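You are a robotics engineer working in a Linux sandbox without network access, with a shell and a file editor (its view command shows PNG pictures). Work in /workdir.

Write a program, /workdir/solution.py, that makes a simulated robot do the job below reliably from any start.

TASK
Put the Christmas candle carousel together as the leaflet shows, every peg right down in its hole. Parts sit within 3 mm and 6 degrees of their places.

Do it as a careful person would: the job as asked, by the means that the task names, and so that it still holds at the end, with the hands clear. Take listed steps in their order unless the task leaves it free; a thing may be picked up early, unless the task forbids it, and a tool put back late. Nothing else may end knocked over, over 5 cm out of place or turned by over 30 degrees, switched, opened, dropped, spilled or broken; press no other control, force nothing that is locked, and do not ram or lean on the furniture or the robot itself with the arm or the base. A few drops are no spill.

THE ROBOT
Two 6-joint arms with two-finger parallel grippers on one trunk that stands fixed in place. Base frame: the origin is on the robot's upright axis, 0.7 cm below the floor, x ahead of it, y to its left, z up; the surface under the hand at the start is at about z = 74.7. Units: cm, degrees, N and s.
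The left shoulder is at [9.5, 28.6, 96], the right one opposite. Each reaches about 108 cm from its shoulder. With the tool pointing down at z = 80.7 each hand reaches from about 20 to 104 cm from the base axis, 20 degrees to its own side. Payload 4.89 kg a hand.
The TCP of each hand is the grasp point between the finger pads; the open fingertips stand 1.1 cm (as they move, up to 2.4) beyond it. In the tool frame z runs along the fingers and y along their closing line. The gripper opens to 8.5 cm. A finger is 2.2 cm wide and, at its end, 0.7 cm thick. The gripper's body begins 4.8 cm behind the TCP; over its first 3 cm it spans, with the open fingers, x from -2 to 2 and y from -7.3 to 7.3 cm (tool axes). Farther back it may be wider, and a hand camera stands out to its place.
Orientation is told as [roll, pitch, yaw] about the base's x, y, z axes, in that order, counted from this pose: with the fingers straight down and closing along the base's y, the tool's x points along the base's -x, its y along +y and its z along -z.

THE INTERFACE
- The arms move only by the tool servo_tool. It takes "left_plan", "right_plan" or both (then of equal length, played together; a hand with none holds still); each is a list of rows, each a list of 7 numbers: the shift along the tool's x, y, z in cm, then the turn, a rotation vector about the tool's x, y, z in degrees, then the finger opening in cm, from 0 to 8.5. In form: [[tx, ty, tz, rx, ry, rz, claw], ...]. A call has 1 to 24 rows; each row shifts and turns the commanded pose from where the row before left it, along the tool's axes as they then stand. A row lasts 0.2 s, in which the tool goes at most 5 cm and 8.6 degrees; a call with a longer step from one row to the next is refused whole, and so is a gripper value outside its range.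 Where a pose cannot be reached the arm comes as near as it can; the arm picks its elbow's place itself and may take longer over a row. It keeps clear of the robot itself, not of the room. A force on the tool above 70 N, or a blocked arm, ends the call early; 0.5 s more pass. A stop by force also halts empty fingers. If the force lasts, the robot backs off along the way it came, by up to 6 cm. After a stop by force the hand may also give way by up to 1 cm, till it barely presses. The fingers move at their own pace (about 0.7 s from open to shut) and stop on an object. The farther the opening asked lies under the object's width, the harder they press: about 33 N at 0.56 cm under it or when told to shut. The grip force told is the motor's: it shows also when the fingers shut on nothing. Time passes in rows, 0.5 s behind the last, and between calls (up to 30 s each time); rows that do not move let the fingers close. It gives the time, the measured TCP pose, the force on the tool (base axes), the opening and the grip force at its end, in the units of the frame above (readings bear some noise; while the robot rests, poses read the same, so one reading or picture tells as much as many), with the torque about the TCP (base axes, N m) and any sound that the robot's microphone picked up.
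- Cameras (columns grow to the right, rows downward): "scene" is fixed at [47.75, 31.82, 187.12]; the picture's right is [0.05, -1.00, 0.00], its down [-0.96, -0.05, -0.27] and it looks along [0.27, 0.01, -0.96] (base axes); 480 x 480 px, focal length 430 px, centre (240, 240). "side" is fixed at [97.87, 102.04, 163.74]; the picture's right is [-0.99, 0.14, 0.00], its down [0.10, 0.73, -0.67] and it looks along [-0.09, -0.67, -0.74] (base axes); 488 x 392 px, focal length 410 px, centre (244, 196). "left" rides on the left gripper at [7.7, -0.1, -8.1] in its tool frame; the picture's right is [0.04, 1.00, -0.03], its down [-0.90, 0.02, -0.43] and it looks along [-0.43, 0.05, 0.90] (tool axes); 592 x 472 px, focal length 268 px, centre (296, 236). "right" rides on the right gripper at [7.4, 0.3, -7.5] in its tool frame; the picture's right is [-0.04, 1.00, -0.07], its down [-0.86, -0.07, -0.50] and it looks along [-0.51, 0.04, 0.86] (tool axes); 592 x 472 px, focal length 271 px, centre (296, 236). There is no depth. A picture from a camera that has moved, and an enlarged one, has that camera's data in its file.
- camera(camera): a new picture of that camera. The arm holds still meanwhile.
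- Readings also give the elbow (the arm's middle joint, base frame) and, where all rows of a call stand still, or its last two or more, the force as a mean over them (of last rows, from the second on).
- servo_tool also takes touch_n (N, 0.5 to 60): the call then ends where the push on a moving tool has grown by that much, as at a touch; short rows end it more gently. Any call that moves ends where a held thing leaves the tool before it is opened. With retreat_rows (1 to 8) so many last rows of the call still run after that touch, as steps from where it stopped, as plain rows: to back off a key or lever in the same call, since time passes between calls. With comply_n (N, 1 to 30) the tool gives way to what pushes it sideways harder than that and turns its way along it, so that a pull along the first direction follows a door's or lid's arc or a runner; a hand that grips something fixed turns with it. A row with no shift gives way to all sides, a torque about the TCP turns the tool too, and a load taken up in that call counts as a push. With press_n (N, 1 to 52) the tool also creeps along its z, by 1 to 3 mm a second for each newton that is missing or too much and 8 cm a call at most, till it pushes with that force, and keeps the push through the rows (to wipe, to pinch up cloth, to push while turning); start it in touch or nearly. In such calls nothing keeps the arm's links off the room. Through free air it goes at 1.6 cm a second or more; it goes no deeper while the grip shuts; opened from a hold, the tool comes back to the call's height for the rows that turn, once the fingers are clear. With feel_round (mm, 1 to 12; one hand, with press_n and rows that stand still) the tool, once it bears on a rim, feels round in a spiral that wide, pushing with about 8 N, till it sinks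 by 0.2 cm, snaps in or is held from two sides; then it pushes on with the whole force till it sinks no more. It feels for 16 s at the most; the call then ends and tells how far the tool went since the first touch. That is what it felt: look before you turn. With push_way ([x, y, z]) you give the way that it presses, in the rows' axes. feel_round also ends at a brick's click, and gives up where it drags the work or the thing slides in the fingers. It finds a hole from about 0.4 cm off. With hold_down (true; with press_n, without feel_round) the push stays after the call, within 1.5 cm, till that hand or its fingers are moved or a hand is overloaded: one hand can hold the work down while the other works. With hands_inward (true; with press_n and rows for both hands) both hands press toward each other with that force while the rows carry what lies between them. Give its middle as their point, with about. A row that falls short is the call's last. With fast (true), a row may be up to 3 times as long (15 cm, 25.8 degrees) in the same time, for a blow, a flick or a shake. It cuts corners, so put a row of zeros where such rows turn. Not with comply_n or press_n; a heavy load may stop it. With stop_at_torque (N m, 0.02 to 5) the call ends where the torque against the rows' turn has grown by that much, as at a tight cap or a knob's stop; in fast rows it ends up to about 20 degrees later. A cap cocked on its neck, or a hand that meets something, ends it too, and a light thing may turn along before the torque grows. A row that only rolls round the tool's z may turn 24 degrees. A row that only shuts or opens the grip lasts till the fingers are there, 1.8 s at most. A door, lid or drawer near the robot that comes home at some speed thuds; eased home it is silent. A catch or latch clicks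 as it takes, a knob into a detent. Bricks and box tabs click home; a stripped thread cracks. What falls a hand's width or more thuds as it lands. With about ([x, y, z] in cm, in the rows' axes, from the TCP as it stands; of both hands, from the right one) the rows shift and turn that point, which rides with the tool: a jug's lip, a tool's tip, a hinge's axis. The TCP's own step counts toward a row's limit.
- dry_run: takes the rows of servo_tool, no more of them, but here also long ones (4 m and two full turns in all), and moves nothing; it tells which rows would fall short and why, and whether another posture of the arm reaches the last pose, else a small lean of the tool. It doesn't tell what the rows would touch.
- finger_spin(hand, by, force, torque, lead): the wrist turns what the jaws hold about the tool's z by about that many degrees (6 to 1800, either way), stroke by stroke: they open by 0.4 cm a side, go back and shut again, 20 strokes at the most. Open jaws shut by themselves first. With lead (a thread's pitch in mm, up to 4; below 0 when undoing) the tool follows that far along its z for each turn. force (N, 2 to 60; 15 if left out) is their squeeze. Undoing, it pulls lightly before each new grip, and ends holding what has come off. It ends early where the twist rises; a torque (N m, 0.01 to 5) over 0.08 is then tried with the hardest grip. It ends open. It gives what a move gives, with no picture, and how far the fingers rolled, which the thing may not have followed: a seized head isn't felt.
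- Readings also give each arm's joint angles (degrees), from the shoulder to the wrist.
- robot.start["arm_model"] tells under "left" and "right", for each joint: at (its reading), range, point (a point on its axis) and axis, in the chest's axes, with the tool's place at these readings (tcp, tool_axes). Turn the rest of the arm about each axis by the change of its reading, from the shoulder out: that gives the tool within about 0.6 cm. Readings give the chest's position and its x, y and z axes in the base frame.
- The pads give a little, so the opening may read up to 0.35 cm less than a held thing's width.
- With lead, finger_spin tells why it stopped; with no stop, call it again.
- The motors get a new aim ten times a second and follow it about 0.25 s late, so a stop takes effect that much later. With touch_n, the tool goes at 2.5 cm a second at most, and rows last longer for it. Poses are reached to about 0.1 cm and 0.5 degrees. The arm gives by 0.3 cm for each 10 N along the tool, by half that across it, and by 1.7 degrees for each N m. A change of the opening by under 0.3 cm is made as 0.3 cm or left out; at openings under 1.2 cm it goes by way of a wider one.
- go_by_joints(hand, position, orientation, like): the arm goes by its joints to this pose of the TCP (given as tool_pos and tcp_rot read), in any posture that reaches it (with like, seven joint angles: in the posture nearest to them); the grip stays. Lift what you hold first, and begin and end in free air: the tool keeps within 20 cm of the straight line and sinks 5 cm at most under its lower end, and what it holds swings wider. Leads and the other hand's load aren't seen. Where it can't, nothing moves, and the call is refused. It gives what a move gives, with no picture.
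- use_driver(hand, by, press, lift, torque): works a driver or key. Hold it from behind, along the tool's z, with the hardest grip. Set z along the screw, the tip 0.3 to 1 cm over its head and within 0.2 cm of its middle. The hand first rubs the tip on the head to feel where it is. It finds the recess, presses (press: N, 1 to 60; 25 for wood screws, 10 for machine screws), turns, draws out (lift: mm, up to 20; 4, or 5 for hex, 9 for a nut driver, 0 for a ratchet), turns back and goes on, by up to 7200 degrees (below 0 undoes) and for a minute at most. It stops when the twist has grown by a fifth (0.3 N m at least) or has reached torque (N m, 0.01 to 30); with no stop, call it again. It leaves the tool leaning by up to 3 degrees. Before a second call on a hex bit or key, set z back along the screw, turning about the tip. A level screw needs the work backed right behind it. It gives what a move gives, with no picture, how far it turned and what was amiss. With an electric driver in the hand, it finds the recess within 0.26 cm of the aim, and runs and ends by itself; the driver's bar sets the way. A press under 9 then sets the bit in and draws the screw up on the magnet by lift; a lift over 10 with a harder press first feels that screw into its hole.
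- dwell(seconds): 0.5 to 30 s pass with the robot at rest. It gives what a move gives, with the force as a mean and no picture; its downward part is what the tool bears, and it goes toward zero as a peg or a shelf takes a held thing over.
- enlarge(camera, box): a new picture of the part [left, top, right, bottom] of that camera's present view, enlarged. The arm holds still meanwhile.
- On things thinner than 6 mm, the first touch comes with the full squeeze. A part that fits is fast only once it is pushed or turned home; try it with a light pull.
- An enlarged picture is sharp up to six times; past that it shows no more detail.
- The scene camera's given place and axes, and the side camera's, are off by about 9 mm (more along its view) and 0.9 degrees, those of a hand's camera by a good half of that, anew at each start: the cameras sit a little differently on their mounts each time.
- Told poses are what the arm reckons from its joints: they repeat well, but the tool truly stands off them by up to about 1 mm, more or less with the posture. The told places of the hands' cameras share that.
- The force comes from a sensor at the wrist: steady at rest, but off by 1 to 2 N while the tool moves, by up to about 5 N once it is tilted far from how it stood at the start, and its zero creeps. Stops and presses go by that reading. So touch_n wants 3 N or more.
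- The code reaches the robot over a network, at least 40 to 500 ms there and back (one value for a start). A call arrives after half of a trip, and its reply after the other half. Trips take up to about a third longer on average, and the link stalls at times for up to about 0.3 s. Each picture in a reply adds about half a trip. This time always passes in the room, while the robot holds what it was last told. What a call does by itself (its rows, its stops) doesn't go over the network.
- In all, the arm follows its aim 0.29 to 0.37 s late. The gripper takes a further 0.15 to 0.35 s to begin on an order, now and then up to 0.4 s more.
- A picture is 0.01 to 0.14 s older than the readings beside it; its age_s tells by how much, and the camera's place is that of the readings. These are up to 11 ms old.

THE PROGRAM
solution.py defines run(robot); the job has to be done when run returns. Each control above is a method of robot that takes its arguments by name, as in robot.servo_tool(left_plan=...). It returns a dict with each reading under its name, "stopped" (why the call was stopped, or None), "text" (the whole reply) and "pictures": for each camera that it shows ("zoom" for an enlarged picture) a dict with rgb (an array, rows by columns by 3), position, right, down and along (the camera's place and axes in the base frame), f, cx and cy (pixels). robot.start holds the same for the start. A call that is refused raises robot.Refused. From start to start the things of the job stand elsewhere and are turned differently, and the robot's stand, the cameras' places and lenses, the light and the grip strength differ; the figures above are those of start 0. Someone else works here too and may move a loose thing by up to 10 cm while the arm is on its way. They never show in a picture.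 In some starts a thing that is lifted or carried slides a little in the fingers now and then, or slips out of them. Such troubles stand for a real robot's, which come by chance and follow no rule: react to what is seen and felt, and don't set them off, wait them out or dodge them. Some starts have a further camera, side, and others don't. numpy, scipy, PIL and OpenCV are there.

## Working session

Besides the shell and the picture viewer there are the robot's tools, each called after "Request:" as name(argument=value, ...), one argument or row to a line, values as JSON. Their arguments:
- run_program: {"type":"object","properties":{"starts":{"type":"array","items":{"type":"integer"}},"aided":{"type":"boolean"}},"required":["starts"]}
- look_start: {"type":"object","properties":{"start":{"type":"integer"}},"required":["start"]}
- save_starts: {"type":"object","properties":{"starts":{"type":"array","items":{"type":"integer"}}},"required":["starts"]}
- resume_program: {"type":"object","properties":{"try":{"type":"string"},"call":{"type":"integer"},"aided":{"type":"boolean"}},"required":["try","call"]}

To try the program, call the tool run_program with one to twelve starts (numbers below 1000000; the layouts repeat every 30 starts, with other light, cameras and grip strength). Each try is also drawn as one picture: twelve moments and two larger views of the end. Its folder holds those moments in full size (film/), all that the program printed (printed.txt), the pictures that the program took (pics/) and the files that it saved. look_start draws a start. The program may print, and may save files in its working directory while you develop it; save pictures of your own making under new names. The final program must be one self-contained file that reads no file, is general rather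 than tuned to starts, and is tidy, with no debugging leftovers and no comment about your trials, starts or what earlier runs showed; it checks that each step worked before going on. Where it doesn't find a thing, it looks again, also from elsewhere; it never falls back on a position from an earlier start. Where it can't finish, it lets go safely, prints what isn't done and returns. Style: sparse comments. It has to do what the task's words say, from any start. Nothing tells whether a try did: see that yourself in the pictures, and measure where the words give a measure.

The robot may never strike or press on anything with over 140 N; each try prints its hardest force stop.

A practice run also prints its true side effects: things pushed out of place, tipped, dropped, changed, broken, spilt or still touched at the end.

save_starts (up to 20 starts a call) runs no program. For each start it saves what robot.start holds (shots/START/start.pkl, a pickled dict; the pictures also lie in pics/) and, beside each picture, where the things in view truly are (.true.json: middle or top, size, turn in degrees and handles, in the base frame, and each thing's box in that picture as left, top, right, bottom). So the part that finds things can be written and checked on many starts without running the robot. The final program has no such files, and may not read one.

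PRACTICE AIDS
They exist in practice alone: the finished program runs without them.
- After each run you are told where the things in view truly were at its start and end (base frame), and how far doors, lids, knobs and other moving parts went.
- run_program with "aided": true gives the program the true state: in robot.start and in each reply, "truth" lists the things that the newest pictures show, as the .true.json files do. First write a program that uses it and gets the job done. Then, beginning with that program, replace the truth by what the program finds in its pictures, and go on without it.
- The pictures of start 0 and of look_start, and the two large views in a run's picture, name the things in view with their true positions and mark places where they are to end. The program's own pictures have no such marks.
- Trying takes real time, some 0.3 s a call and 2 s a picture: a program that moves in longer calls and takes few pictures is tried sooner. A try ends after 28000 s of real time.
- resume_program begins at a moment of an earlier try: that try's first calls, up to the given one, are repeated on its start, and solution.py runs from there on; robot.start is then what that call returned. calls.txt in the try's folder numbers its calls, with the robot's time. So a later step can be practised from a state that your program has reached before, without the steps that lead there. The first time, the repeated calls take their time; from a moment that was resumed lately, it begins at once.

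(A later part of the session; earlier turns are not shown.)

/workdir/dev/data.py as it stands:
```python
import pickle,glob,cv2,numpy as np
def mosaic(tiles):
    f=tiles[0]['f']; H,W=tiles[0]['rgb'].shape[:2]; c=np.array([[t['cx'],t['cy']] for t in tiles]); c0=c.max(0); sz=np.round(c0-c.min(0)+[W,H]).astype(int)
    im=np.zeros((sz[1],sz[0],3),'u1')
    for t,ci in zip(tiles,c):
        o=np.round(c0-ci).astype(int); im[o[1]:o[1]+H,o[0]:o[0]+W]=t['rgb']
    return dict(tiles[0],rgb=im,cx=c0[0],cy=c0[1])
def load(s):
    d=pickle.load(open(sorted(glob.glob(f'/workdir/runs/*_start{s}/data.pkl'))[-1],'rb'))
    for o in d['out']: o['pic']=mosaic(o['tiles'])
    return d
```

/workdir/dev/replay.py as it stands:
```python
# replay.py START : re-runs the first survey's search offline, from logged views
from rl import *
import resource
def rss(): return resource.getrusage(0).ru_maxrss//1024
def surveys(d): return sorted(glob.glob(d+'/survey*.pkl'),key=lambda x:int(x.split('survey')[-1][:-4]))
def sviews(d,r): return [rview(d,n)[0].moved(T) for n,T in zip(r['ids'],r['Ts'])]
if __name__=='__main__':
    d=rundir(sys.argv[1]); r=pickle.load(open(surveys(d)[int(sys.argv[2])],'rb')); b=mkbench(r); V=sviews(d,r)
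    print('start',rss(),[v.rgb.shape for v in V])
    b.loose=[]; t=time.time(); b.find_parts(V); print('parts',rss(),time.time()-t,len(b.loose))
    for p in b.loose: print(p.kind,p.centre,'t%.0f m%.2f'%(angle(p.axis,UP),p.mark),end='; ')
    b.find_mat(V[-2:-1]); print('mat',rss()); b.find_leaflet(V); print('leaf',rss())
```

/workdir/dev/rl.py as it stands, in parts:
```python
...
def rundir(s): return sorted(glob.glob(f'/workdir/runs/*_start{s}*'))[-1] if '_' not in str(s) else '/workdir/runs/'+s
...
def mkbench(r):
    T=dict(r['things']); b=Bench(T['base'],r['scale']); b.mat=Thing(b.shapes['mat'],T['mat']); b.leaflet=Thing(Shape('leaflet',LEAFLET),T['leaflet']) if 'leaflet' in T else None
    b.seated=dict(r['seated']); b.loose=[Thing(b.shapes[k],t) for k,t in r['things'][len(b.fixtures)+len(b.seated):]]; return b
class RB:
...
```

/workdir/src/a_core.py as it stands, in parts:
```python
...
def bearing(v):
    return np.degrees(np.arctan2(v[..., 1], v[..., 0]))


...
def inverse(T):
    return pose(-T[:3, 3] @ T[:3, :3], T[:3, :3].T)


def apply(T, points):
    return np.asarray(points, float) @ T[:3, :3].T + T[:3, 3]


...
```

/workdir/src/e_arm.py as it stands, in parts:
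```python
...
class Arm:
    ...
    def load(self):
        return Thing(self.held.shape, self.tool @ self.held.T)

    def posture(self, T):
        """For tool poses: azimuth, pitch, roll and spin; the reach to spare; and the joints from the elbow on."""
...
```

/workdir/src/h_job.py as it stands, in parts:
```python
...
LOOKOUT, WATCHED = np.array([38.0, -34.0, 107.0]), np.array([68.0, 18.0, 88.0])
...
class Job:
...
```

```bash
cd /workdir && cat dev/log.py; cat dev/sum.py; cat dev/zoomfit.py; cat dev/sv.py; ls runs/016_start140; sed -n 1,110p runs/016_start140/log.txt | cut -c1-220
```

```text
# ======== dev logging
import time as _t, pickle as _p, os as _os, traceback as _tb, sys as _sys
np.set_printoptions(suppress=True,linewidth=200,precision=2)
_S=dict(n=0,t=0,v=0,f=None,t0=_t.time(),depth=0,truth=None,recent=[])
def _log(*a):
    if _S['f'] is None: _S['f']=open('log.txt','w')
    print('[%d %.0f %.0f]'%(_S['n'],_S['t'],_t.time()-_S['t0']),*a,file=_S['f'],flush=True)
class _R:
    def __init__(s,r): s._r=r; s.start=r.start; s.Refused=r.Refused
    def __getattr__(s,name):
        def f(**k):
            o=getattr(s._r,name)(**k); _S['n']+=1; _S['t']=o.get('time_s') or _S['t']
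            if o.get('truth'): _S['truth']=o['truth']
            if name=='servo_tool' and (o['stopped'] or len(k)>1): _log('   servo',{a:b for a,b in k.items() if 'plan' not in a},(o['stopped'] or '')[:18],'F',o[list(k)[0][:-4]+'ft_force'],'w',o[list(k)[0][:-4]+'width'])
            if o.get('stopped') and o['stopped'][30:60] not in _S.setdefault('said',set()): _S['said'].add(o['stopped'][30:60]); _log('   FULL',o['stopped'])
            _S['last']=o.get('text')
            return o
        return f
def _d(x):
    if isinstance(x,Thing): return '%s@%s t%.0f'%(x.kind,x.centre.round(1),angle(x.axis,UP))
    if isinstance(x,Grip): return 'grip(lean %.0f c%.1f cost%.1f)'%(angle(x.T[:3,2],-UP),x.contact,x.cost)
    if isinstance(x,(bool,np.bool_,str,type(None))): return str(x)
    return ''
def _wrap(cls,name,after=None):
    old=getattr(cls,name)
    def f(self,*a,**k):
        _log(name,*[_d(x) for x in a])
        try: r=old(self,*a,**k)
        except Setback as e:
            if not hasattr(e,'told'): e.told=1; _log('!! SETBACK',e,_S['last'].replace('\n',' ') if 'short' in str(e) else '')
            raise
        if after: after(self,r,*a)
        return r
    setattr(cls,name,f)
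_shoot=Camera.shoot
def _sh(self,*a,**k):
    v=_shoot(self,*a,**k); _S['v']+=1; _os.makedirs('views',exist_ok=True); n=_S['v']; _S['recent']=[x for x in _S['recent'][-20:]]+[(v.rgb,n)]
    j=_S['job']; b=j.bench
    _p.dump(dict(jpg=cv2.imencode('.jpg',v.rgb,[cv2.IMWRITE_JPEG_QUALITY,97,cv2.IMWRITE_JPEG_SAMPLING_FACTOR,cv2.IMWRITE_JPEG_SAMPLING_FACTOR_444])[1],valid=cv2.imencode('.png',v.valid)[1],T=v.T,f=v.f,centre=v.centre,doubt=v.doubt,cam=self.name,error=self.error,call=_S['n'],tool=j.arm.tool,width=j.arm.width,truth=_S['truth'],
       scale=b and b.scale,things=b and [(t.kind,t.T) for t in b.things],seated=b and b.seated,held=j.arm.held and (j.arm.held.kind,j.arm.held.T)),open('views/%03d.pkl'%n,'wb'))
    return v
Camera.shoot=_sh
def _ids(views): return [next((n for r,n in _S['recent'] if r is v.rgb),0) for v in views]
def _fitlog(name):
    old=globals()[name]
    def f(thing,views,*a,**k):
        who=_sys._getframe(1).f_code.co_name; T0=thing.T; c0=thing.centre; r=old(thing,views,*a,**k)
        if who in('take','measure','get_acquainted','find_base','aligned','examine','find_held') or (who=='check' and thing.shown>.3 and thing.support<.3):
            _log('   fit',who,thing.kind,_ids(views),'d',thing.centre-c0,offset(T0,thing.T)[3:].round(1),'sup %.2f shown %.2f'%(thing.support,thing.shown))
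            _p.dump((_S['n'],who,thing.kind,thing.T,_ids(views),[v.T for v in views]),open('fits.pkl','ab'))
        return r
    globals()[name]=f
_fitlog('fit'); _fitlog('refit')
_wrap(Bench,'find_parts',lambda s,r,V:(_log('   views',_ids(V),'scale %.3f'%s.scale,_d(s.base),'mat z %.2f'%s.mat.T[2,3],'seated',len(s.seated),'loose',len(s.loose),'; '.join('%s m%.2f'%(_d(t),t.mark) for t in s.loose)),_p.dump(dict(scale=s.scale,ids=_ids(V),Ts=[v.T for v in V],things=[(t.kind,t.T) for t in s.things],seated=s.seated),open('survey%d.pkl'%_S['n'],'wb'))))
_wrap(Job,'take',lambda s,r,*a:_log('   -> lean %.0f'%angle(s.arm.held.T[:3,2],-UP),'w',s.arm.width,'q',s.arm.posture(s.arm.tool)[0].round()))
_wrap(Job,'press_in',lambda s,r,seat,*a:_log('   ->',r,'off',(inverse(s.bench.base.T)@s.arm.tool@s.arm.held.T)[:3,3]-seat[:3,3],'q',s.arm.posture(s.arm.tool)[0].round()))
for _n in ('survey','move_base','regrip','set_down','park'):
    if hasattr(Job,_n): _wrap(Job,_n)
_wrap(Arm,'seize',lambda s,r,*a:_log('   ',s.side,'w',s.width,'F',s.force))
_init=Job.__init__
def _ji(s,r): _S['job']=s; _init(s,r)
Job.__init__=_ji
_run=run
def run(robot):
    _p.dump({k:v for k,v in robot.start.items()},open('start.pkl','wb'))
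    try: _run(_R(robot))
    except Exception: _log(_tb.format_exc()); print(_tb.format_exc()[-400:])
    _log('end cpu %.0f'%_t.process_time())
import sys,glob,re
for d in sorted(glob.glob(f'/workdir/runs/{sys.argv[1]}_*')):
    print('=====',d.split('/')[-1]); out=[]
    for l in open(d+'/log.txt'):
        m=re.match(r'\[(\d+) (\d+) \d+\] (.*)',l)
        if not m: out.append('\n'+l.rstrip()[:160]); continue
        n,t,x=m.groups(); x=x.strip()
        if x.startswith('take'): out.append(' |%s %s%s'%(n,x[5:9],x.split()[-1] if x.split()[-1][0]=='t' else x.split()[-2]))
        elif x.startswith('-> lean'): out.append('L'+x.split()[2])
        elif x.startswith('-> True'):
            v=[float(a) for a in re.search(r'\[(.*?)\]',x).group(1).split()]; out.append('+' if max(map(abs,v))<.16 else '+%s'%v)
        elif x.startswith('-> False'): out.append('-')
        elif x.startswith('!!'): out.append('\n  !!%s%s'%(n,x[10:400]))
        elif x.startswith('views'): out.append(' S(%s)'%re.search(r'seated (\d+ loose \d+)',x).group(1).replace(' loose ','+'))
        elif x.split()[0] in('regrip','set_down','park','winkle','shove'): out.append(' '+x.split()[0])
        elif x.startswith('end'): out.append(' END %ss'%t)
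    print(''.join(out))
# zoomfit.py START call [call...] : crops around the fitted part, raw and with outline
from rl import *
d=rundir(sys.argv[1]); rows=[]; R=float(os.environ.get('R',2.6)); S=int(os.environ.get('S',330))
for call,who,kind,T,ids,Ts in fits(d):
    if str(call) in sys.argv[2:] and who in ('find_held','examine') or (who=='take' and len(ids)>1 and str(call) in sys.argv[2:]):
        row=[]
        for n,VT in zip(ids,Ts):
            v,r=rview(d,n); v=v.moved(VT); b=mkbench(r); t=Thing(b.shapes[kind],T); c=t.centre
            ahead=unit(c-v.eye); right=unit(np.cross(ahead,UP)); Rm=np.c_[right,np.cross(ahead,right),ahead]; f=S/2/R*norm(c-v.eye); K=lambda f,c:np.array([[f,0,c[0]],[0,f,c[1]],[0,0,1]])
            im=cv2.warpPerspective(v.rgb,K(f,[S/2]*2)@Rm.T@v.T[:3,:3]@np.linalg.inv(K(v.f,v.centre)),(S,S),flags=cv2.INTER_CUBIC)
            w=View(im,pose(v.eye,Rm),f,[S/2]*2,None); im2=im.copy(); hand=Thing(gripper(round(r['width']*10)),r['tool'])
            for u in w.project(vis(t,v.eye,[hand],.15)): cv2.circle(im2,tuple(int(x) for x in (u*16).round()),16,(255,0,255),-1,cv2.LINE_AA,4)
            for u in w.project(vis(hand,v.eye,[t],.15)): cv2.circle(im2,tuple(int(x) for x in (np.clip(u,-99,999)*16).round()),16,(0,255,0),-1,cv2.LINE_AA,4)
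            row+=[im,im2]
        rows.append(row)
save('v/a.png',rows)
# sv.py START k [x y z r] : survey k's views with fitted things (whole, or crops round a point)
from replay import *
d=rundir(sys.argv[1]); r=pickle.load(open(surveys(d)[int(sys.argv[2])],'rb')); b=mkbench(r); V=sviews(d,r); S=int(os.environ.get('S',240))
def look(v,c,R,S):
    ahead=unit(c-v.eye); right=unit(np.cross(ahead,UP)); Rm=np.c_[right,np.cross(ahead,right),ahead]; f=S/2/R*norm(c-v.eye); K=lambda f,c:np.array([[f,0,c[0]],[0,f,c[1]],[0,0,1]])
    return View(cv2.warpPerspective(v.rgb,K(f,[S/2]*2)@Rm.T@v.T[:3,:3]@np.linalg.inv(K(v.f,v.centre)),(S,S),flags=cv2.INTER_CUBIC),pose(v.eye,Rm),f,[S/2]*2,None)
a=np.array(sys.argv[3:],float).reshape(-1,4); rows=[]
for q in a:
    W=[look(v,q[:3],q[3],S) for v in V]; rows+=[[w.rgb for w in W],[draw(w,b.things) for w in W]]
save('v/a.png',rows)
calls.txt
film
film.png
fits.pkl
log.txt
pics
printed.txt
solution.py
start.pkl
survey106.pkl
survey164.pkl
survey245.pkl
survey543.pkl
survey55.pkl
survey593.pkl
survey643.pkl
survey693.pkl
survey743.pkl
survey793.pkl
views
[49 70 93]    fit get_acquainted mat [2, 4, 6, 8, 10] d [-0.07 -0.35 -0.72] [-0.  -0.  -0.2] sup 0.60 shown 3.93
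[49 70 94]    fit aligned group [1] d [ 0.03 -0.15 -0.41] [-0.1 -0.3 -0.1] sup 0.66 shown 1.00
[55 70 108]    fit aligned group [16] d [-0.04 -0.05 -0.01] [-0.5  0.  -0.1] sup 0.60 shown 1.00
[55 70 108] find_parts 
[55 70 144]    views [2, 4, 6, 8, 10, 1, 16] scale 1.025 base@[95.8 11.6 76.2] t0 mat z 75.19 seated 0 loose 19 roof@[89.9 30.7 76.4] t1 m0.74; fan@[111.5  41.   77.6] t0 m0.68; turntable@[109.1  19.4  83.9] t0 m0.62; tr
[55 70 145]    fit aligned group [1] d [-0.01  0.01  0.06] [0.1 0.  0. ] sup 0.84 shown 0.99
[55 70 145]    fit aligned group [16] d [-0.01 -0.01  0.02] [ 0. -0.  0.] sup 0.73 shown 0.98
[55 70 145] move_base
[55 70 145] park roof@[89.9 30.7 76.4] t1 
[55 70 145] take roof@[89.9 30.7 76.4] t1
[58 107 170]    fit examine roof [17, 18] d [ 0.01  0.05 -0.04] [ 0.5 -0.1  0. ] sup 0.83 shown 1.77
[60 111 174]    fit take roof [17, 18, 19] d [-0.02 -0.05  0.06] [ 0.   0.  -0.1] sup 0.76 shown 2.84
[60 111 174]    fit take roof [19] d [ 0.02 -0.03 -0.02] [0.3 0.2 0. ] sup 0.77 shown 0.84
[62 116 177]    servo {'touch_n': 6}  F [0.2, 1.1, 0.0] w 4.41
[62 116 177] seize roof@[89.9 30.7 76.5] t0 
[63 118 183]     left w 2.52 F [0.1 0.8 0.4]
[63 118 183]    -> lean 0 w 2.52 q [  1.  -0.   0. -19.]
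[63 118 183] set_down  
[65 129 200]    servo {} stopped in row 16  F [-0.5, 2.4, 1.1] w 1.99
[65 129 200]    FULL stopped in row 16 (right hand): the force on the tool passed its limit at 74 N (the readings are from after the stop); the commanded pose is now the measured one
[65 129 200] !! SETBACK the roof has slipped out of the fingers 
[65 129 200] survey
[106 178 259]    fit find_base group [20, 21, 22, 23, 24, 25, 26] d [0.01 0.   0.  ] [-0.2  0.2  0. ] sup 0.77 shown 6.57
[106 178 259] find_parts 
[106 178 264]    views [20, 21, 22, 23, 24, 25, 26] scale 1.025 base@[95.8 11.6 76.2] t0 mat z 75.19 seated 0 loose 19 fan@[111.5  40.9  77.6] t0 m0.67; turntable@[109.1  19.4  83.9] t0 m0.63; tree@[ 61.2 -14.2  78.3] t0
[106 178 264] move_base
[106 178 265] park holder@[80.  22.3 76.6] t0 
[106 178 265] take holder@[80.  22.3 76.6] t0
[109 192 276]    fit examine holder [27, 28] d [-0.   -0.02  0.  ] [-0.2  0.7 -0. ] sup 0.79 shown 2.00
[111 196 280]    fit take holder [27, 28, 29] d [0.01 0.02 0.01] [ 0.3 -0.8  0. ] sup 0.84 shown 3.00
[111 196 280]    fit take holder [29] d [-0.    0.    0.01] [-0.  -0.3  0. ] sup 0.95 shown 1.00
[113 200 284]    servo {'touch_n': 6}  F [0.2, 0.6, 1.1] w 3.57
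[113 200 284] seize holder@[80.  22.3 76.6] t1 
[114 203 289]     left w 1.95 F [0.  1.  0.8]
[114 203 289]    -> lean 0 w 1.95 q [-5.  1.  0.  0.]
[114 203 289] set_down  
[116 210 300]    servo {'touch_n': 4} stopped in row 11  F [0.2, 1.3, 1.6] w 1.95
[116 210 300]    FULL stopped in row 11 (left hand): the force on the tool changed by as much as was asked; the commanded pose now lies on the row's line, as far along as the tool got
[117 212 302] move_base
[120 222 312]    servo {'touch_n': 6}  F [-0.1, 1.2, 1.6] w 8.53
[121 226 321]    servo {'touch_n': 18}  F [2.5, -2.7, 5.6] w 8.53
[122 230 331]    servo {'touch_n': 18}  F [5.9, -6.4, 10.1] w 8.53
[123 232 335] survey
[164 280 395]    fit find_base group [30, 31, 32, 33, 34, 35, 36] d [ 0.24 -0.19  0.04] [-0.2  0.1 -0.8] sup 0.79 shown 6.29
[164 280 395] find_parts 
[164 280 398]    views [30, 31, 32, 33, 34, 35, 36] scale 1.025 base@[86.6 21.7 76.2] t0 mat z 75.19 seated 0 loose 19 fan@[111.5  40.9  77.6] t0 m0.66; turntable@[109.1  19.4  83.8] t0 m0.64; tree@[ 61.2 -14.2  78.3] t0
[164 280 398] move_base
[164 280 398] park tree@[76.7  7.2 78.3] t1 
[164 280 398] take tree@[76.7  7.2 78.3] t1
[167 290 408]    fit examine tree [37, 38] d [0.01 0.03 0.01] [-0.5  0.2  0. ] sup 0.79 shown 1.99
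[169 295 412]    fit take tree [37, 38, 39] d [-0.02 -0.01  0.03] [ 0.2 -0.   0. ] sup 0.81 shown 2.99
[169 295 412]    fit take tree [39] d [-0.    0.01  0.02] [-0. -0.  0.] sup 0.86 shown 1.00
[171 301 417]    servo {'touch_n': 6}  F [0.5, 0.3, -0.3] w 3.99
[171 301 417] seize tree@[76.7  7.3 78.4] t0 
[172 303 420]     left w 2.39 F [ 0.3 -0.4  0.8]
[172 303 420]    -> lean 10 w 2.39 q [-19.  -5.   8. -53.]
[172 303 420] set_down  
[174 309 431]    servo {'touch_n': 4} stopped in row 9 ( F [1.2, 0.9, 0.8] w 2.39
[174 309 431]    FULL stopped in row 9 (left hand): the force on the tool changed by as much as was asked; the commanded pose now lies on the row's line, as far along as the tool got
[175 311 433] move_base
[175 311 433] park holder@[75.6 11.8 76.6] t1 
[175 311 433] take holder@[75.6 11.8 76.6] t1
[179 316 440]    fit examine holder [40, 41] d [-0.   -0.05 -0.04] [ 1.   0.4 -0. ] sup 0.66 shown 2.00
[181 320 444]    fit take holder [40, 41, 42] d [0.01 0.05 0.04] [ 0.4 -0.8 -0. ] sup 0.75 shown 3.00
[181 320 444]    fit take holder [42] d [ 0.  0. -0.] [-0.1 -0.2 -0. ] sup 0.97 shown 1.00
[183 324 448]    servo {'touch_n': 6}  F [-0.2, 1.0, 0.3] w 3.59
[183 324 448] seize holder@[75.6 11.8 76.6] t0 
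[184 328 453]     left w 1.95 F [-0.4  0.7  0. ]
[184 328 453]    -> lean 0 w 1.95 q [-13.   0.   1.   3.]
[184 328 453] set_down  
[186 333 463]    servo {'touch_n': 4} stopped in row 10  F [0.2, 0.6, 1.5] w 1.91
[187 335 465] move_base
[187 335 465] park holder@[71.2 17.5 75.4] t1 
[187 335 465] take holder@[71.2 17.5 75.4] t1
[191 340 472]    fit examine holder [43, 44] d [0.01 0.01 0.04] [ 0.9 -0.8 -0. ] sup 0.79 shown 2.00
[193 344 477]    fit take holder [43, 44, 45] d [ 0.01 -0.01 -0.02] [-0.4 -1.  -0. ] sup 0.84 shown 3.00
[193 344 477]    fit take holder [45] d [ 0. -0.  0.] [-0.1 -0.3  0. ] sup 0.96 shown 1.00
[195 348 480]    servo {'touch_n': 6}  F [0.0, 1.3, -0.1] w 3.57
[195 348 480] seize holder@[71.2 17.5 75.4] t1 
[196 351 483]     left w 1.95 F [ 0.   1.3 -0.2]
[196 351 483]    -> lean 0 w 1.95 q [-10.   1.   0.  38.]
[196 351 483] set_down  
[198 357 493]    servo {'touch_n': 4} stopped in row 10  F [1.0, 0.2, 0.2] w 1.95
[199 359 496] move_base
[202 367 504]    servo {'touch_n': 6}  F [0.2, 0.6, 0.6] w 8.53
[203 372 514]    servo {'touch_n': 18}  F [3.4, 4.0, 3.2] w 8.53
[204 373 517] survey
[245 419 573]    fit find_base group [46, 47, 48, 49, 50, 51, 52] d [0.08 0.11 0.04] [-0.1  0.   0.2] sup 0.80 shown 6.37
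[245 419 573] find_parts 
[245 419 576]    views [46, 47, 48, 49, 50, 51, 52] scale 1.025 base@[81.5 17.2 76.2] t0 mat z 75.19 seated 0 loose 19 fan@[111.5  41.   77.6] t0 m0.66; turntable@[109.1  19.4  83.9] t0 m0.65; tree@[ 61.2 -14.2  78.3] t0
[245 419 576] move_base
[245 419 577] take turntable@[109.1  19.4  83.9] t0 
[248 431 587]    fit examine turntable [53, 54] d [-0.05  0.02  0.12] [ 0.1  0.3 -0. ] sup 0.68 shown 1.95
[250 436 592]    fit take turntable [53, 54, 55] d [ 0.06 -0.06 -0.07] [ 0.   0.2 -0. ] sup 0.69 shown 2.93
[250 436 592]    fit take turntable [55] d [ 0.02 -0.01  0.02] [-0.   0.3  0. ] sup 0.75 shown 0.98
[252 442 596]    servo {'touch_n': 6}  F [-0.3, -0.8, 2.3] w 3.0
[252 442 596] seize turntable@[109.1  19.3  83.9] t0 
[253 444 599]     left w 1.36 F [-0.4 -0.9  2.8]
[253 444 599]    -> lean 40 w 1.36 q [-4. 39. -3. -4.]
[256 447 606]    fit measure group [56] d [ 0.05 -0.02 -0.  ] [ 0. -0. -0.] sup 0.84 shown 0.70
[256 447 606]    fit aligned group [57] d [-0.06  0.08 -0.05] [-0.  0.  0.] sup 0.85 shown 0.76
[256 447 606]    fit find_held turntable [56, 57] d [0.01 0.02 0.  ] [0. 0. 0.] sup 0.73 shown 1.50
[256 447 606]    fit find_held turntable [56, 57] d [0.01 0.03 0.  ] [-0.  0.  0.] sup 0.73 shown 1.51
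[256 447 606] press_in   
[258 453 613]    servo {'touch_n': 6} stopped in row 8 ( F [-0.1, -0.3, 1.1] w 1.36
[258 453 613]    -> True off [ 0.01 -0.07 -0.01] q [-7. 40. -4. -5.]
[259 454 623] take pillar@[ 68.6 -19.8  81.4] t0 
[263 468 637]    fit examine pillar [58, 59] d [-0.03 -0.    0.07] [ 0.1  0.1 -0. ] sup 0.79 shown 2.00
[265 473 640]    fit take pillar [58, 59, 60] d [-0.02 -0.03 -0.04] [-0.1  0.1  0. ] sup 0.81 shown 3.00
[265 473 640]    fit take pillar [60] d [-0.03  0.01  0.04] [-0.  -0.1  0. ] sup 0.87 shown 1.00
```

```bash
cd /workdir && sed -n 60,70p runs/016_start140/calls.txt | cut -c1-400; ls runs/016_start140/film; grep -n "roof" runs/016_start140/log.txt | cut -c1-200 | sed -n 8,40p; cat runs/016_start140/printed.txt
```

```text
60 111.9 s enlarge
61 113.6 s servo_tool
62 115.7 s servo_tool
63 118.5 s servo_tool
64 124.5 s servo_tool
65 128.7 s servo_tool
66 134.3 s servo_tool
67 134.8 s enlarge
68 135.6 s enlarge
69 136.3 s enlarge
70 137.0 s enlarge
00_0s.png
01_40s.png
02_107s.png
03_159s.png
04_232s.png
05_325s.png
06_505s.png
07_698s.png
08_909s.png
09_1065s.png
10_1250s.png
11_1435s.png
21:[65 129 200] !! SETBACK the roof has slipped out of the fingers 
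25:[106 178 264]    views [20, 21, 22, 23, 24, 25, 26] scale 1.025 base@[95.8 11.6 76.2] t0 mat z 75.19 seated 0 loose 19 fan@[111.5  40.9  77.6] t0 m0.67; turntable@[109.1  19.4  83.9] t0 m0.63; tree
46:[164 280 398]    views [30, 31, 32, 33, 34, 35, 36] scale 1.025 base@[86.6 21.7 76.2] t0 mat z 75.19 seated 0 loose 19 fan@[111.5  40.9  77.6] t0 m0.66; turntable@[109.1  19.4  83.8] t0 m0.64; tree
90:[245 419 576]    views [46, 47, 48, 49, 50, 51, 52] scale 1.025 base@[81.5 17.2 76.2] t0 mat z 75.19 seated 0 loose 19 fan@[111.5  41.   77.6] t0 m0.66; turntable@[109.1  19.4  83.9] t0 m0.65; tree
354:[543 1046 1443]    views [138, 139, 140, 141, 142, 143, 144] scale 1.025 base@[81.5 17.2 76.2] t0 mat z 75.19 seated 17 loose 2 fan@[111.5  40.9  77.6] t0 m0.67; roof@[ 65.1 -25.6  76.9] t0 m0.55
356:[543 1046 1444] take roof@[ 65.1 -25.6  76.9] t0 
357:[546 1056 1453]    fit examine roof [145, 146] d [ 0.16 -0.11  0.19] [-4.9  0.6  0.5] sup 0.57 shown 2.00
358:[548 1062 1460]    fit take roof [145, 146, 147] d [ 0.02  0.03 -0.14] [ 2.2 -0.4 -0.3] sup 0.51 shown 2.93
359:[548 1062 1460]    fit take roof [147] d [ 0.01  0.01 -0.05] [ 0.8 -0.2 -0.2] sup 0.59 shown 0.93
361:[550 1067 1464] seize roof@[ 65.3 -25.7  77. ] t3 
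362:[552 1071 1468] !! SETBACK the fingers missed the roof 
366:[593 1120 1538]    views [148, 149, 150, 151, 152, 153, 154] scale 1.025 base@[81.5 17.2 76.2] t0 mat z 75.19 seated 17 loose 2 fan@[111.5  41.   77.6] t0 m0.67; roof@[ 65.1 -25.6  76.9] t0 m0.56
368:[593 1120 1539] take roof@[ 65.1 -25.6  76.9] t0 
369:[596 1130 1547]    fit examine roof [155, 156] d [-0.02 -0.02  0.02] [ 0.1 -0.1 -0. ] sup 0.66 shown 1.98
370:[598 1134 1552]    fit take roof [155, 156, 157] d [0.01 0.02 0.02] [ 0.  -0.1  0. ] sup 0.66 shown 2.89
371:[598 1134 1552]    fit take roof [157] d [0.02 0.   0.01] [-0.1 -0.  -0. ] sup 0.66 shown 0.91
373:[600 1138 1555] seize roof@[ 65.1 -25.6  76.9] t0 
374:[602 1142 1559] !! SETBACK the fingers missed the roof 
378:[643 1192 1630]    views [158, 159, 160, 161, 162, 163, 164] scale 1.025 base@[81.5 17.2 76.2] t0 mat z 75.19 seated 17 loose 2 fan@[111.5  41.   77.6] t0 m0.67; roof@[ 65.1 -25.6  76.9] t0 m0.56
380:[643 1192 1631] take roof@[ 65.1 -25.6  76.9] t0 
381:[646 1203 1641]    fit examine roof [165, 166] d [-0.02 -0.03  0.02] [ 0.1 -0.  -0.1] sup 0.66 shown 1.98
382:[648 1207 1645]    fit take roof [165, 166, 167] d [0.02 0.03 0.03] [ 0.  -0.2 -0. ] sup 0.66 shown 2.93
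383:[648 1207 1645]    fit take roof [167] d [0.02 0.   0.01] [-0.1 -0.1 -0. ] sup 0.69 shown 0.95
385:[650 1211 1649] seize roof@[ 65.1 -25.6  77. ] t0 
386:[652 1215 1653] !! SETBACK the fingers missed the roof 
390:[693 1263 1721]    views [168, 169, 170, 171, 172, 173, 174] scale 1.025 base@[81.5 17.2 76.2] t0 mat z 75.19 seated 17 loose 2 fan@[111.5  40.9  77.6] t0 m0.68; roof@[ 65.1 -25.6  76.9] t0 m0.55
392:[693 1263 1722] take roof@[ 65.1 -25.6  76.9] t0 
393:[696 1274 1732]    fit examine roof [175, 176] d [ 0.13 -0.12  0.23] [-5.1  0.5  0.5] sup 0.57 shown 2.00
394:[698 1280 1737]    fit take roof [175, 176, 177] d [ 0.1   0.   -0.13] [ 1.8 -0.4 -0.3] sup 0.51 shown 2.95
395:[698 1280 1737]    fit take roof [177] d [ 0.02  0.01 -0.06] [ 0.7 -0.1 -0.1] sup 0.57 shown 0.95
397:[700 1284 1741] seize roof@[ 65.4 -25.7  77. ] t3 
398:[702 1288 1744] !! SETBACK the fingers missed the roof 
402:[743 1335 1814]    views [178, 179, 180, 181, 182, 183, 184] scale 1.025 base@[81.5 17.2 76.2] t0 mat z 75.19 seated 17 loose 2 fan@[111.5  41.   77.6] t0 m0.67; roof@[ 65.1 -25.6  76.9] t0 m0.57
Looking again: the roof has slipped out of the fingers
Looking again: the fingers missed the roof
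Looking again: the fingers missed the roof
Looking again: the fingers missed the roof
Looking again: the fingers missed the roof
Looking again: the fingers missed the roof
Looking again: the fingers missed the roof
Not done: roof, fan
```

View /workdir/runs/016_start140/film.png

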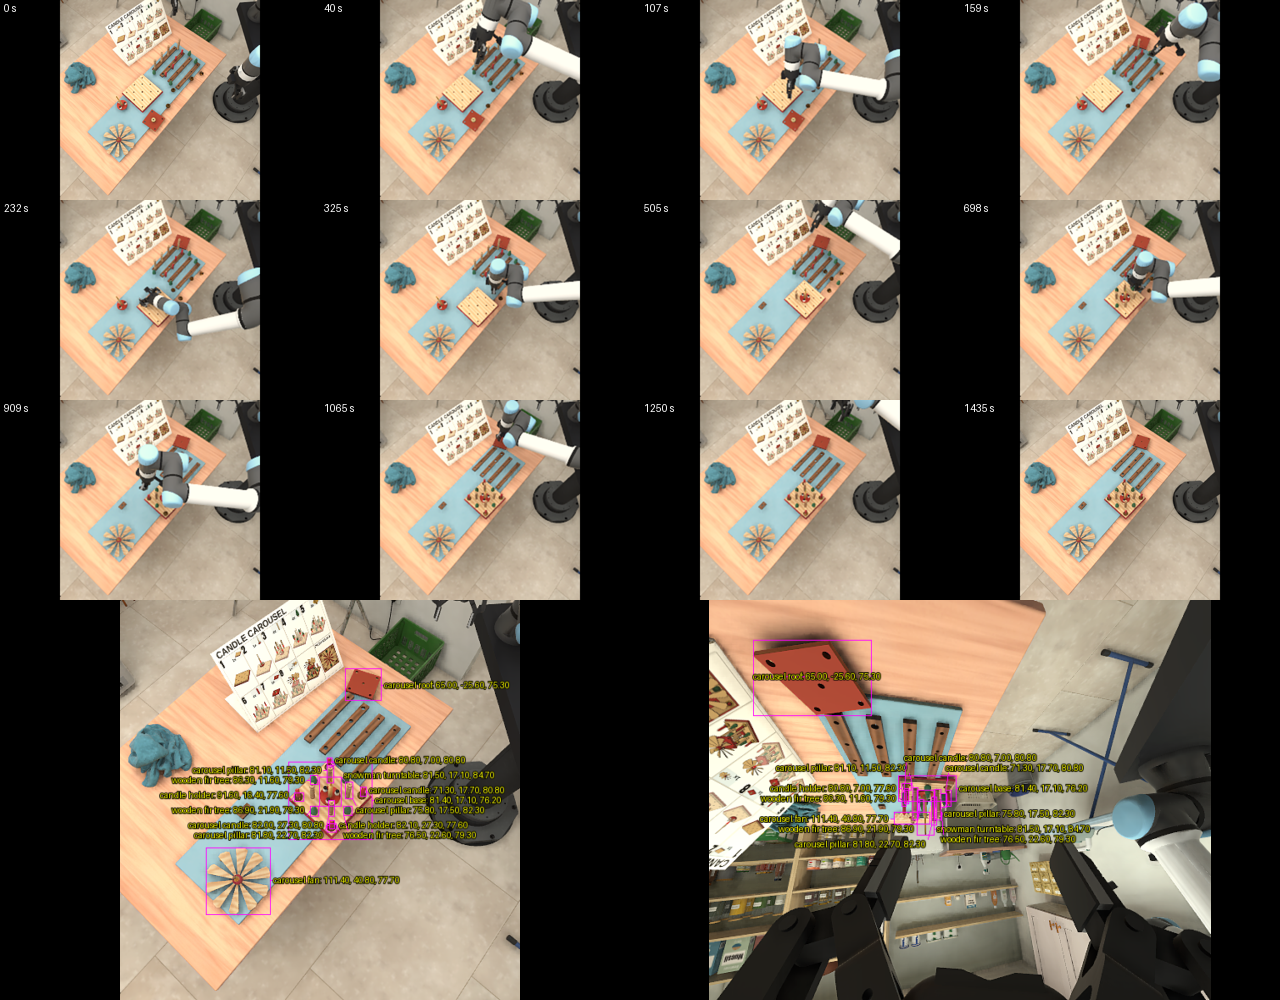

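```bash
cd /workdir && ls dev; cat dev/t9.py | head -60; cat dev/common.py | head -50; cat tr.py
```

```text
basic.py
cal0.py
cal1.py
col.py
collect.py
cols.py
common.py
data.py
ed.py
lay0.pkl
lay1.pkl
lay10.pkl
lay13.pkl
lay14.pkl
lay15.pkl
lay16.pkl
lay2.pkl
lay20.pkl
lay22.pkl
lay24.pkl
lay27.pkl
lay3.pkl
lay8.pkl
lay9.pkl
log.py
param.py
replay.py
rl.py
show.py
sum.py
sv.py
t1.py
t2.py
t3.py
t4.py
t5.py
t6.py
t7.py
t8.py
t9.py
x_drag.py
x_first.py
x_order.py
zoomfit.py
from rl import *
d=rundir(105); rb=RB(d)
for l in map(int,sys.argv[1:]):
    j=Job(rb); b=j.bench=mkbench(pickle.load(open(f'/workdir/dev/lay{l}.pkl','rb'))); j.helper.tool=j.lookout
    print('layout',l,'misplacement %.1f'%j.misplacement(b.base.T))
    if j.misplacement(b.base.T)>2 and l!=20: b.base.T=b.mat.T@pose([0,-3,1.95])
    if l==20: b.base.T=b.mat.T@pose([-4,7,1.95])
    for kind in STEPS:
        t0=time.time(); parts=[p for p in b.loose if p.kind==kind]; places=[p for p in PLACES if p[0]==kind]; ter=j.terrain()
        st=[j.station_site(kind)] if kind in FEET else []
        c,m=best_moves(j.arm,b.shapes[kind],[(p.T,j.terrain(p)) for p in parts]+st,[(b.base.T@b.seat(p),ter) for p in places]+st)
        for i,row in enumerate(c):
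            if row[:len(places)].max()>4.5 or kind=='fan': print('  ',kind,'t%.0f'%angle(parts[i].axis,UP) if i<len(parts) else 'station',' '.join('%.1f(%.0f)'%(x,angle(m[i,k][0].T[:3,2],-UP) if (i,k) in m else 0) for k,x in enumerate(row)),'%.1fs'%(time.time()-t0))
        b.loose=[p for p in b.loose if p.kind!=kind]
        for p in places: b.seated[p]=b.seat(p)
import sys,time,glob,os; sys.path.insert(0,'/workdir/dev')
from data import *
for f in sorted(glob.glob('/workdir/src/*.py')): exec(compile(open(f).read(),f,'exec'))
np.set_printoptions(suppress=True,linewidth=200,precision=2)
COLOUR_NAMES.append('grey')
SS=[60,61,62,63,68,69,70,73,74,75,76,80,82,84,87]
NAMES={'wooden fir tree':'tree','carousel candle':'candle','candle holder':'holder','carousel pillar':'pillar','carousel roof':'roof','carousel base':'base','carousel fan':'fan','snowman turntable':'turntable'}
def mk(o):
    p=o['pic']; valid=np.zeros(p['rgb'].shape[:2],'u1'); valid[3:-3,3:-3]=1
    if o['tag']=='survey': valid[550:,:380]=0; valid[570:,750:]=0
    return View(p['rgb'],camera_pose(p),p['f'],[p['cx']-.5,p['cy']-.5],valid)
def prep(s):
    d=load(s); sc=mk(d['out'][1]); h=find_holes(sc,77.5); B,k=board_guess(sc,h,77.5)
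    e,B,k=calibrate([mk(o) for o in d['out'] if o['tag']=='cal'],B,k)[:3]
    V=[mk(d['out'][i]) for i in (3,5,7,9)]; V=[v.moved(v.T@e) for v in V]
    P,q=hole_sighting(sc,B)
    f=least_squares(lambda x:np.r_[(sc.moved(nudged(sc.T,x)).project(apply(B,P*k))-q).ravel()/.3,x/.7],np.zeros(6))
    d['e']=e
    return d,[sc.moved(nudged(sc.T,f.x))]+V,B,k
def vis(t,eye,others,sp=.25):
    X=t.outline(eye,sp)[0]
    for o in others:
        if o is not t: X=X[~o.hides(eye,X)]
    return X
def draw(v,things):
    im=v.rgb.copy()
    for t in things:
        for u in v.project(vis(t,v.eye,things,.4)): cv2.circle(im,tuple(int(x) for x in (np.clip(u,-99,3000)*16).round()),12,(255,0,255),-1,cv2.LINE_AA,4)
    return im
def crop(view,things,c,r,size=200,others=(),dots=True):
    R=swing(view.T[:3,2],c-view.eye)@view.T[:3,:3]; f=size/2/r*norm(c-view.eye); K=lambda f,c:np.array([[f,0,c[0]],[0,f,c[1]],[0,0,1]])
    im=cv2.warpPerspective(view.rgb,K(f,[size/2]*2)@R.T@view.T[:3,:3]@np.linalg.inv(K(view.f,view.centre)),(size,size),flags=cv2.INTER_CUBIC)
    v=View(im,pose(view.eye,R),f,[size/2]*2)
    for t in things:
        for u in v.project(vis(t,view.eye,others)): cv2.circle(im,tuple(int(x) for x in (u*16).round()),12,(255,0,255),-1,cv2.LINE_AA,4)
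    return im
def save(name,rows):
    rows=[np.hstack(r) if isinstance(r,list) else r for r in rows]; W=max(r.shape[1] for r in rows)
    cv2.imwrite(name,np.vstack([np.pad(r,((0,0),(0,W-r.shape[1]),(0,0))) for r in rows])[...,::-1])
import json,glob
def truth(s):
    T={}
    for f in glob.glob(f'/workdir/shots/{s}/pics/*.true.json'):
        for t in json.load(open(f))['things']:
            T[(t['name'],tuple(t['centre']))]=t
    return sorted(T.values(),key=lambda t:t['name'])
```

```bash
cd /workdir && cat dev/rl.py; cat > /tmp/a.py <<'E'
import sys; sys.path.insert(0,'/workdir/dev')
from rl import *
d=rundir(140); rb=RB(d); j=Job(rb)
print(j.lookout, j.helper.posture(j.lookout))
for l in [0,1,2,3,8,9,10,13,14,15,16,20,22,24,27]:
    b=mkbench(pickle.load(open(f'/workdir/dev/lay{l}.pkl','rb')))
    print(l,b.mat.T[:3,3],'%.0f'%bearing(b.mat.T[:3,0]),'look in mat',apply(inverse(b.mat.T),LOOKOUT),'L sh',apply(inverse(b.mat.T),j.arm.shoulder)[:2],'R sh',apply(inverse(b.mat.T),j.helper.shoulder)[:2], 'leaf',b.leaflet and apply(inverse(b.mat.T),b.leaflet.T[:3,3])[:2])
E
python3 /tmp/a.py
```

```text
from common import *
def rundir(s): return sorted(glob.glob(f'/workdir/runs/*_start{s}*'))[-1] if '_' not in str(s) else '/workdir/runs/'+s
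def rview(d,n):
    r=pickle.load(open(f'{d}/views/{n:03d}.pkl','rb')); return View(cv2.imdecode(r['jpg'],1),r['T'],r['f'],r['centre'],cv2.imdecode(r['valid'],0),r['doubt']),r
def fits(d):
    f=open(d+'/fits.pkl','rb'); L=[]
    while 1:
        try: L.append(pickle.load(f))
        except EOFError: return L
def mkbench(r):
    T=dict(r['things']); b=Bench(T['base'],r['scale']); b.mat=Thing(b.shapes['mat'],T['mat']); b.leaflet=Thing(Shape('leaflet',LEAFLET),T['leaflet']) if 'leaflet' in T else None
    b.seated=dict(r['seated']); b.loose=[Thing(b.shapes[k],t) for k,t in r['things'][len(b.fixtures)+len(b.seated):]]; return b
class RB:
    def __init__(s,d): s.start=pickle.load(open(d+'/start.pkl','rb'))
if __name__=='__main__':
    d=rundir(sys.argv[1]); F=fits(d); ims=[]; W=int(os.environ.get('W',592))
    for n in map(int,sys.argv[2:]):
        v,r=rview(d,n); b=mkbench(r); hand=Thing(gripper(round(r['width']*10)),r['tool']); things=b.things+([hand] if r['cam']!='left' else [])
        if r['held']: things.append(Thing(b.shapes[r['held'][0]],r['tool']@r['held'][1]))
        for call,who,kind,T,ids,Ts in F:
            if n in ids and who!='aligned' and who!='check':
                v=v.moved(Ts[ids.index(n)])
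                if kind=='group':
                    D=T@inverse(b.base.T)
                    for t in [things[0]]+things[len(b.fixtures):len(b.fixtures)+len(b.seated)]: t.T=D@t.T
                else: min([t for t in things if t.kind==kind],key=lambda t:norm(t.T[:3,3]-T[:3,3])).T=T
        im=draw(v,things) if not os.environ.get('RAW') else v.rgb.copy()
        if r['cam']=='right': im=im[::-1,::-1].copy()
        im=cv2.resize(im,(W,W*im.shape[0]//im.shape[1]),interpolation=cv2.INTER_AREA); cv2.putText(im,str(n),(4,16),0,.5,(255,0,255),1); ims.append(im)
    H=max(i.shape[0] for i in ims); ims=[np.pad(i,((0,H-i.shape[0]),(0,0),(0,0))) for i in ims]; c=int(os.environ.get('C',3))
    save('v/a.png',[ims[i:i+c] for i in range(0,len(ims),c)])
[[ -0.36  -0.89   0.29  42.59]
 [ -0.65   0.46   0.61 -23.98]
 [ -0.68   0.03  -0.74 106.93]
 [  0.     0.     0.     1.  ]] (array([-20.51,   4.43,  42.33,  80.87]), np.float64(49.129248186955834), array([[-14.27, -34.42, 132.56],
       [ 21.56, -47.82, 124.  ],
       [ 26.25, -35.27, 124.  ],
       [ 35.59, -38.77, 124.77]]))
0 [78.76 32.77 75.91] 49 look in mat [-77.08 -13.36  31.09] L sh [-41.02  60.8 ] R sh [-104.19    5.43] leaf [-31.59 -22.77]
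1 [76.86 36.72 75.72] 48 look in mat [-78.45 -18.9   31.28] L sh [-43.82  55.94] R sh [-105.92   -0.63] leaf [-31.43 -18.77]
2 [76.85 38.05 76.14] 46 look in mat [-78.83 -22.02  30.86] L sh [-46.31  53.76] R sh [-106.8    -4.52] leaf [-36.68 -21.19]
3 [73.09 35.02 75.31] 51 look in mat [-75.59 -16.76  31.69] L sh [-37.24  56.24] R sh [-102.1     2.87] leaf [-29.11 -19.37]
8 [78.33 35.04 76.01] 50 look in mat [-78.9  -12.97  30.99] L sh [-40.77  60.15] R sh [-105.47    6.58] leaf [-24.51 -21.81]
9 [78.17 30.86 75.84] 45 look in mat [-74.32 -17.22  31.16] L sh [-42.96  59.04] R sh [-102.55   -0.16] leaf [-38.67 -18.1 ]
10 [79.45 28.9  75.94] 48 look in mat [-74.54 -10.92  31.06] L sh [-39.1   63.54] R sh [-101.8     7.64] leaf [-35.78 -21.7 ]
13 [76.51 35.45 75.9 ] 47 look in mat [-76.91 -19.79  31.1 ] L sh [-43.73  55.7 ] R sh [-104.72   -2.06] leaf [-29.33 -23.58]
14 [73.   35.06 75.84] 50 look in mat [-75.4  -17.57  31.16] L sh [-37.75  55.79] R sh [-102.1     1.81] leaf [-24.8  -16.07]
15 [79.11 32.26 75.5 ] 45 look in mat [-75.88 -17.98  31.5 ] L sh [-44.96  58.47] R sh [-104.21   -1.08] leaf [-29.66 -22.04]
16 [79.48 31.82 75.9 ] 45 look in mat [-75.82 -17.43  31.1 ] L sh [-44.93  59.03] R sh [-104.16   -0.54] leaf [-35.7  -18.83]
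20 [90.56 13.34 75.19] 45 look in mat [-70.67   3.18  31.81] L sh [-40.11  79.77] R sh [-99.08  19.94] leaf [-27.41 -23.5 ]
22 [79.29 34.29 75.49] 47 look in mat [-78.22 -15.76  31.51] L sh [-43.87  59.21] R sh [-105.76    2.41] leaf [-31.89 -24.73]
24 [80.94 26.78 75.11] 43 look in mat [-72.74 -15.72  31.89] L sh [-44.9  61.9] R sh [-101.72    0.03] leaf [-34.79 -23.86]
27 [74.77 39.56 74.21] 50 look in mat [-80.15 -18.43  32.79] L sh [-41.87  54.61] R sh [-106.68    1.17] leaf [-19.54 -24.87]
```

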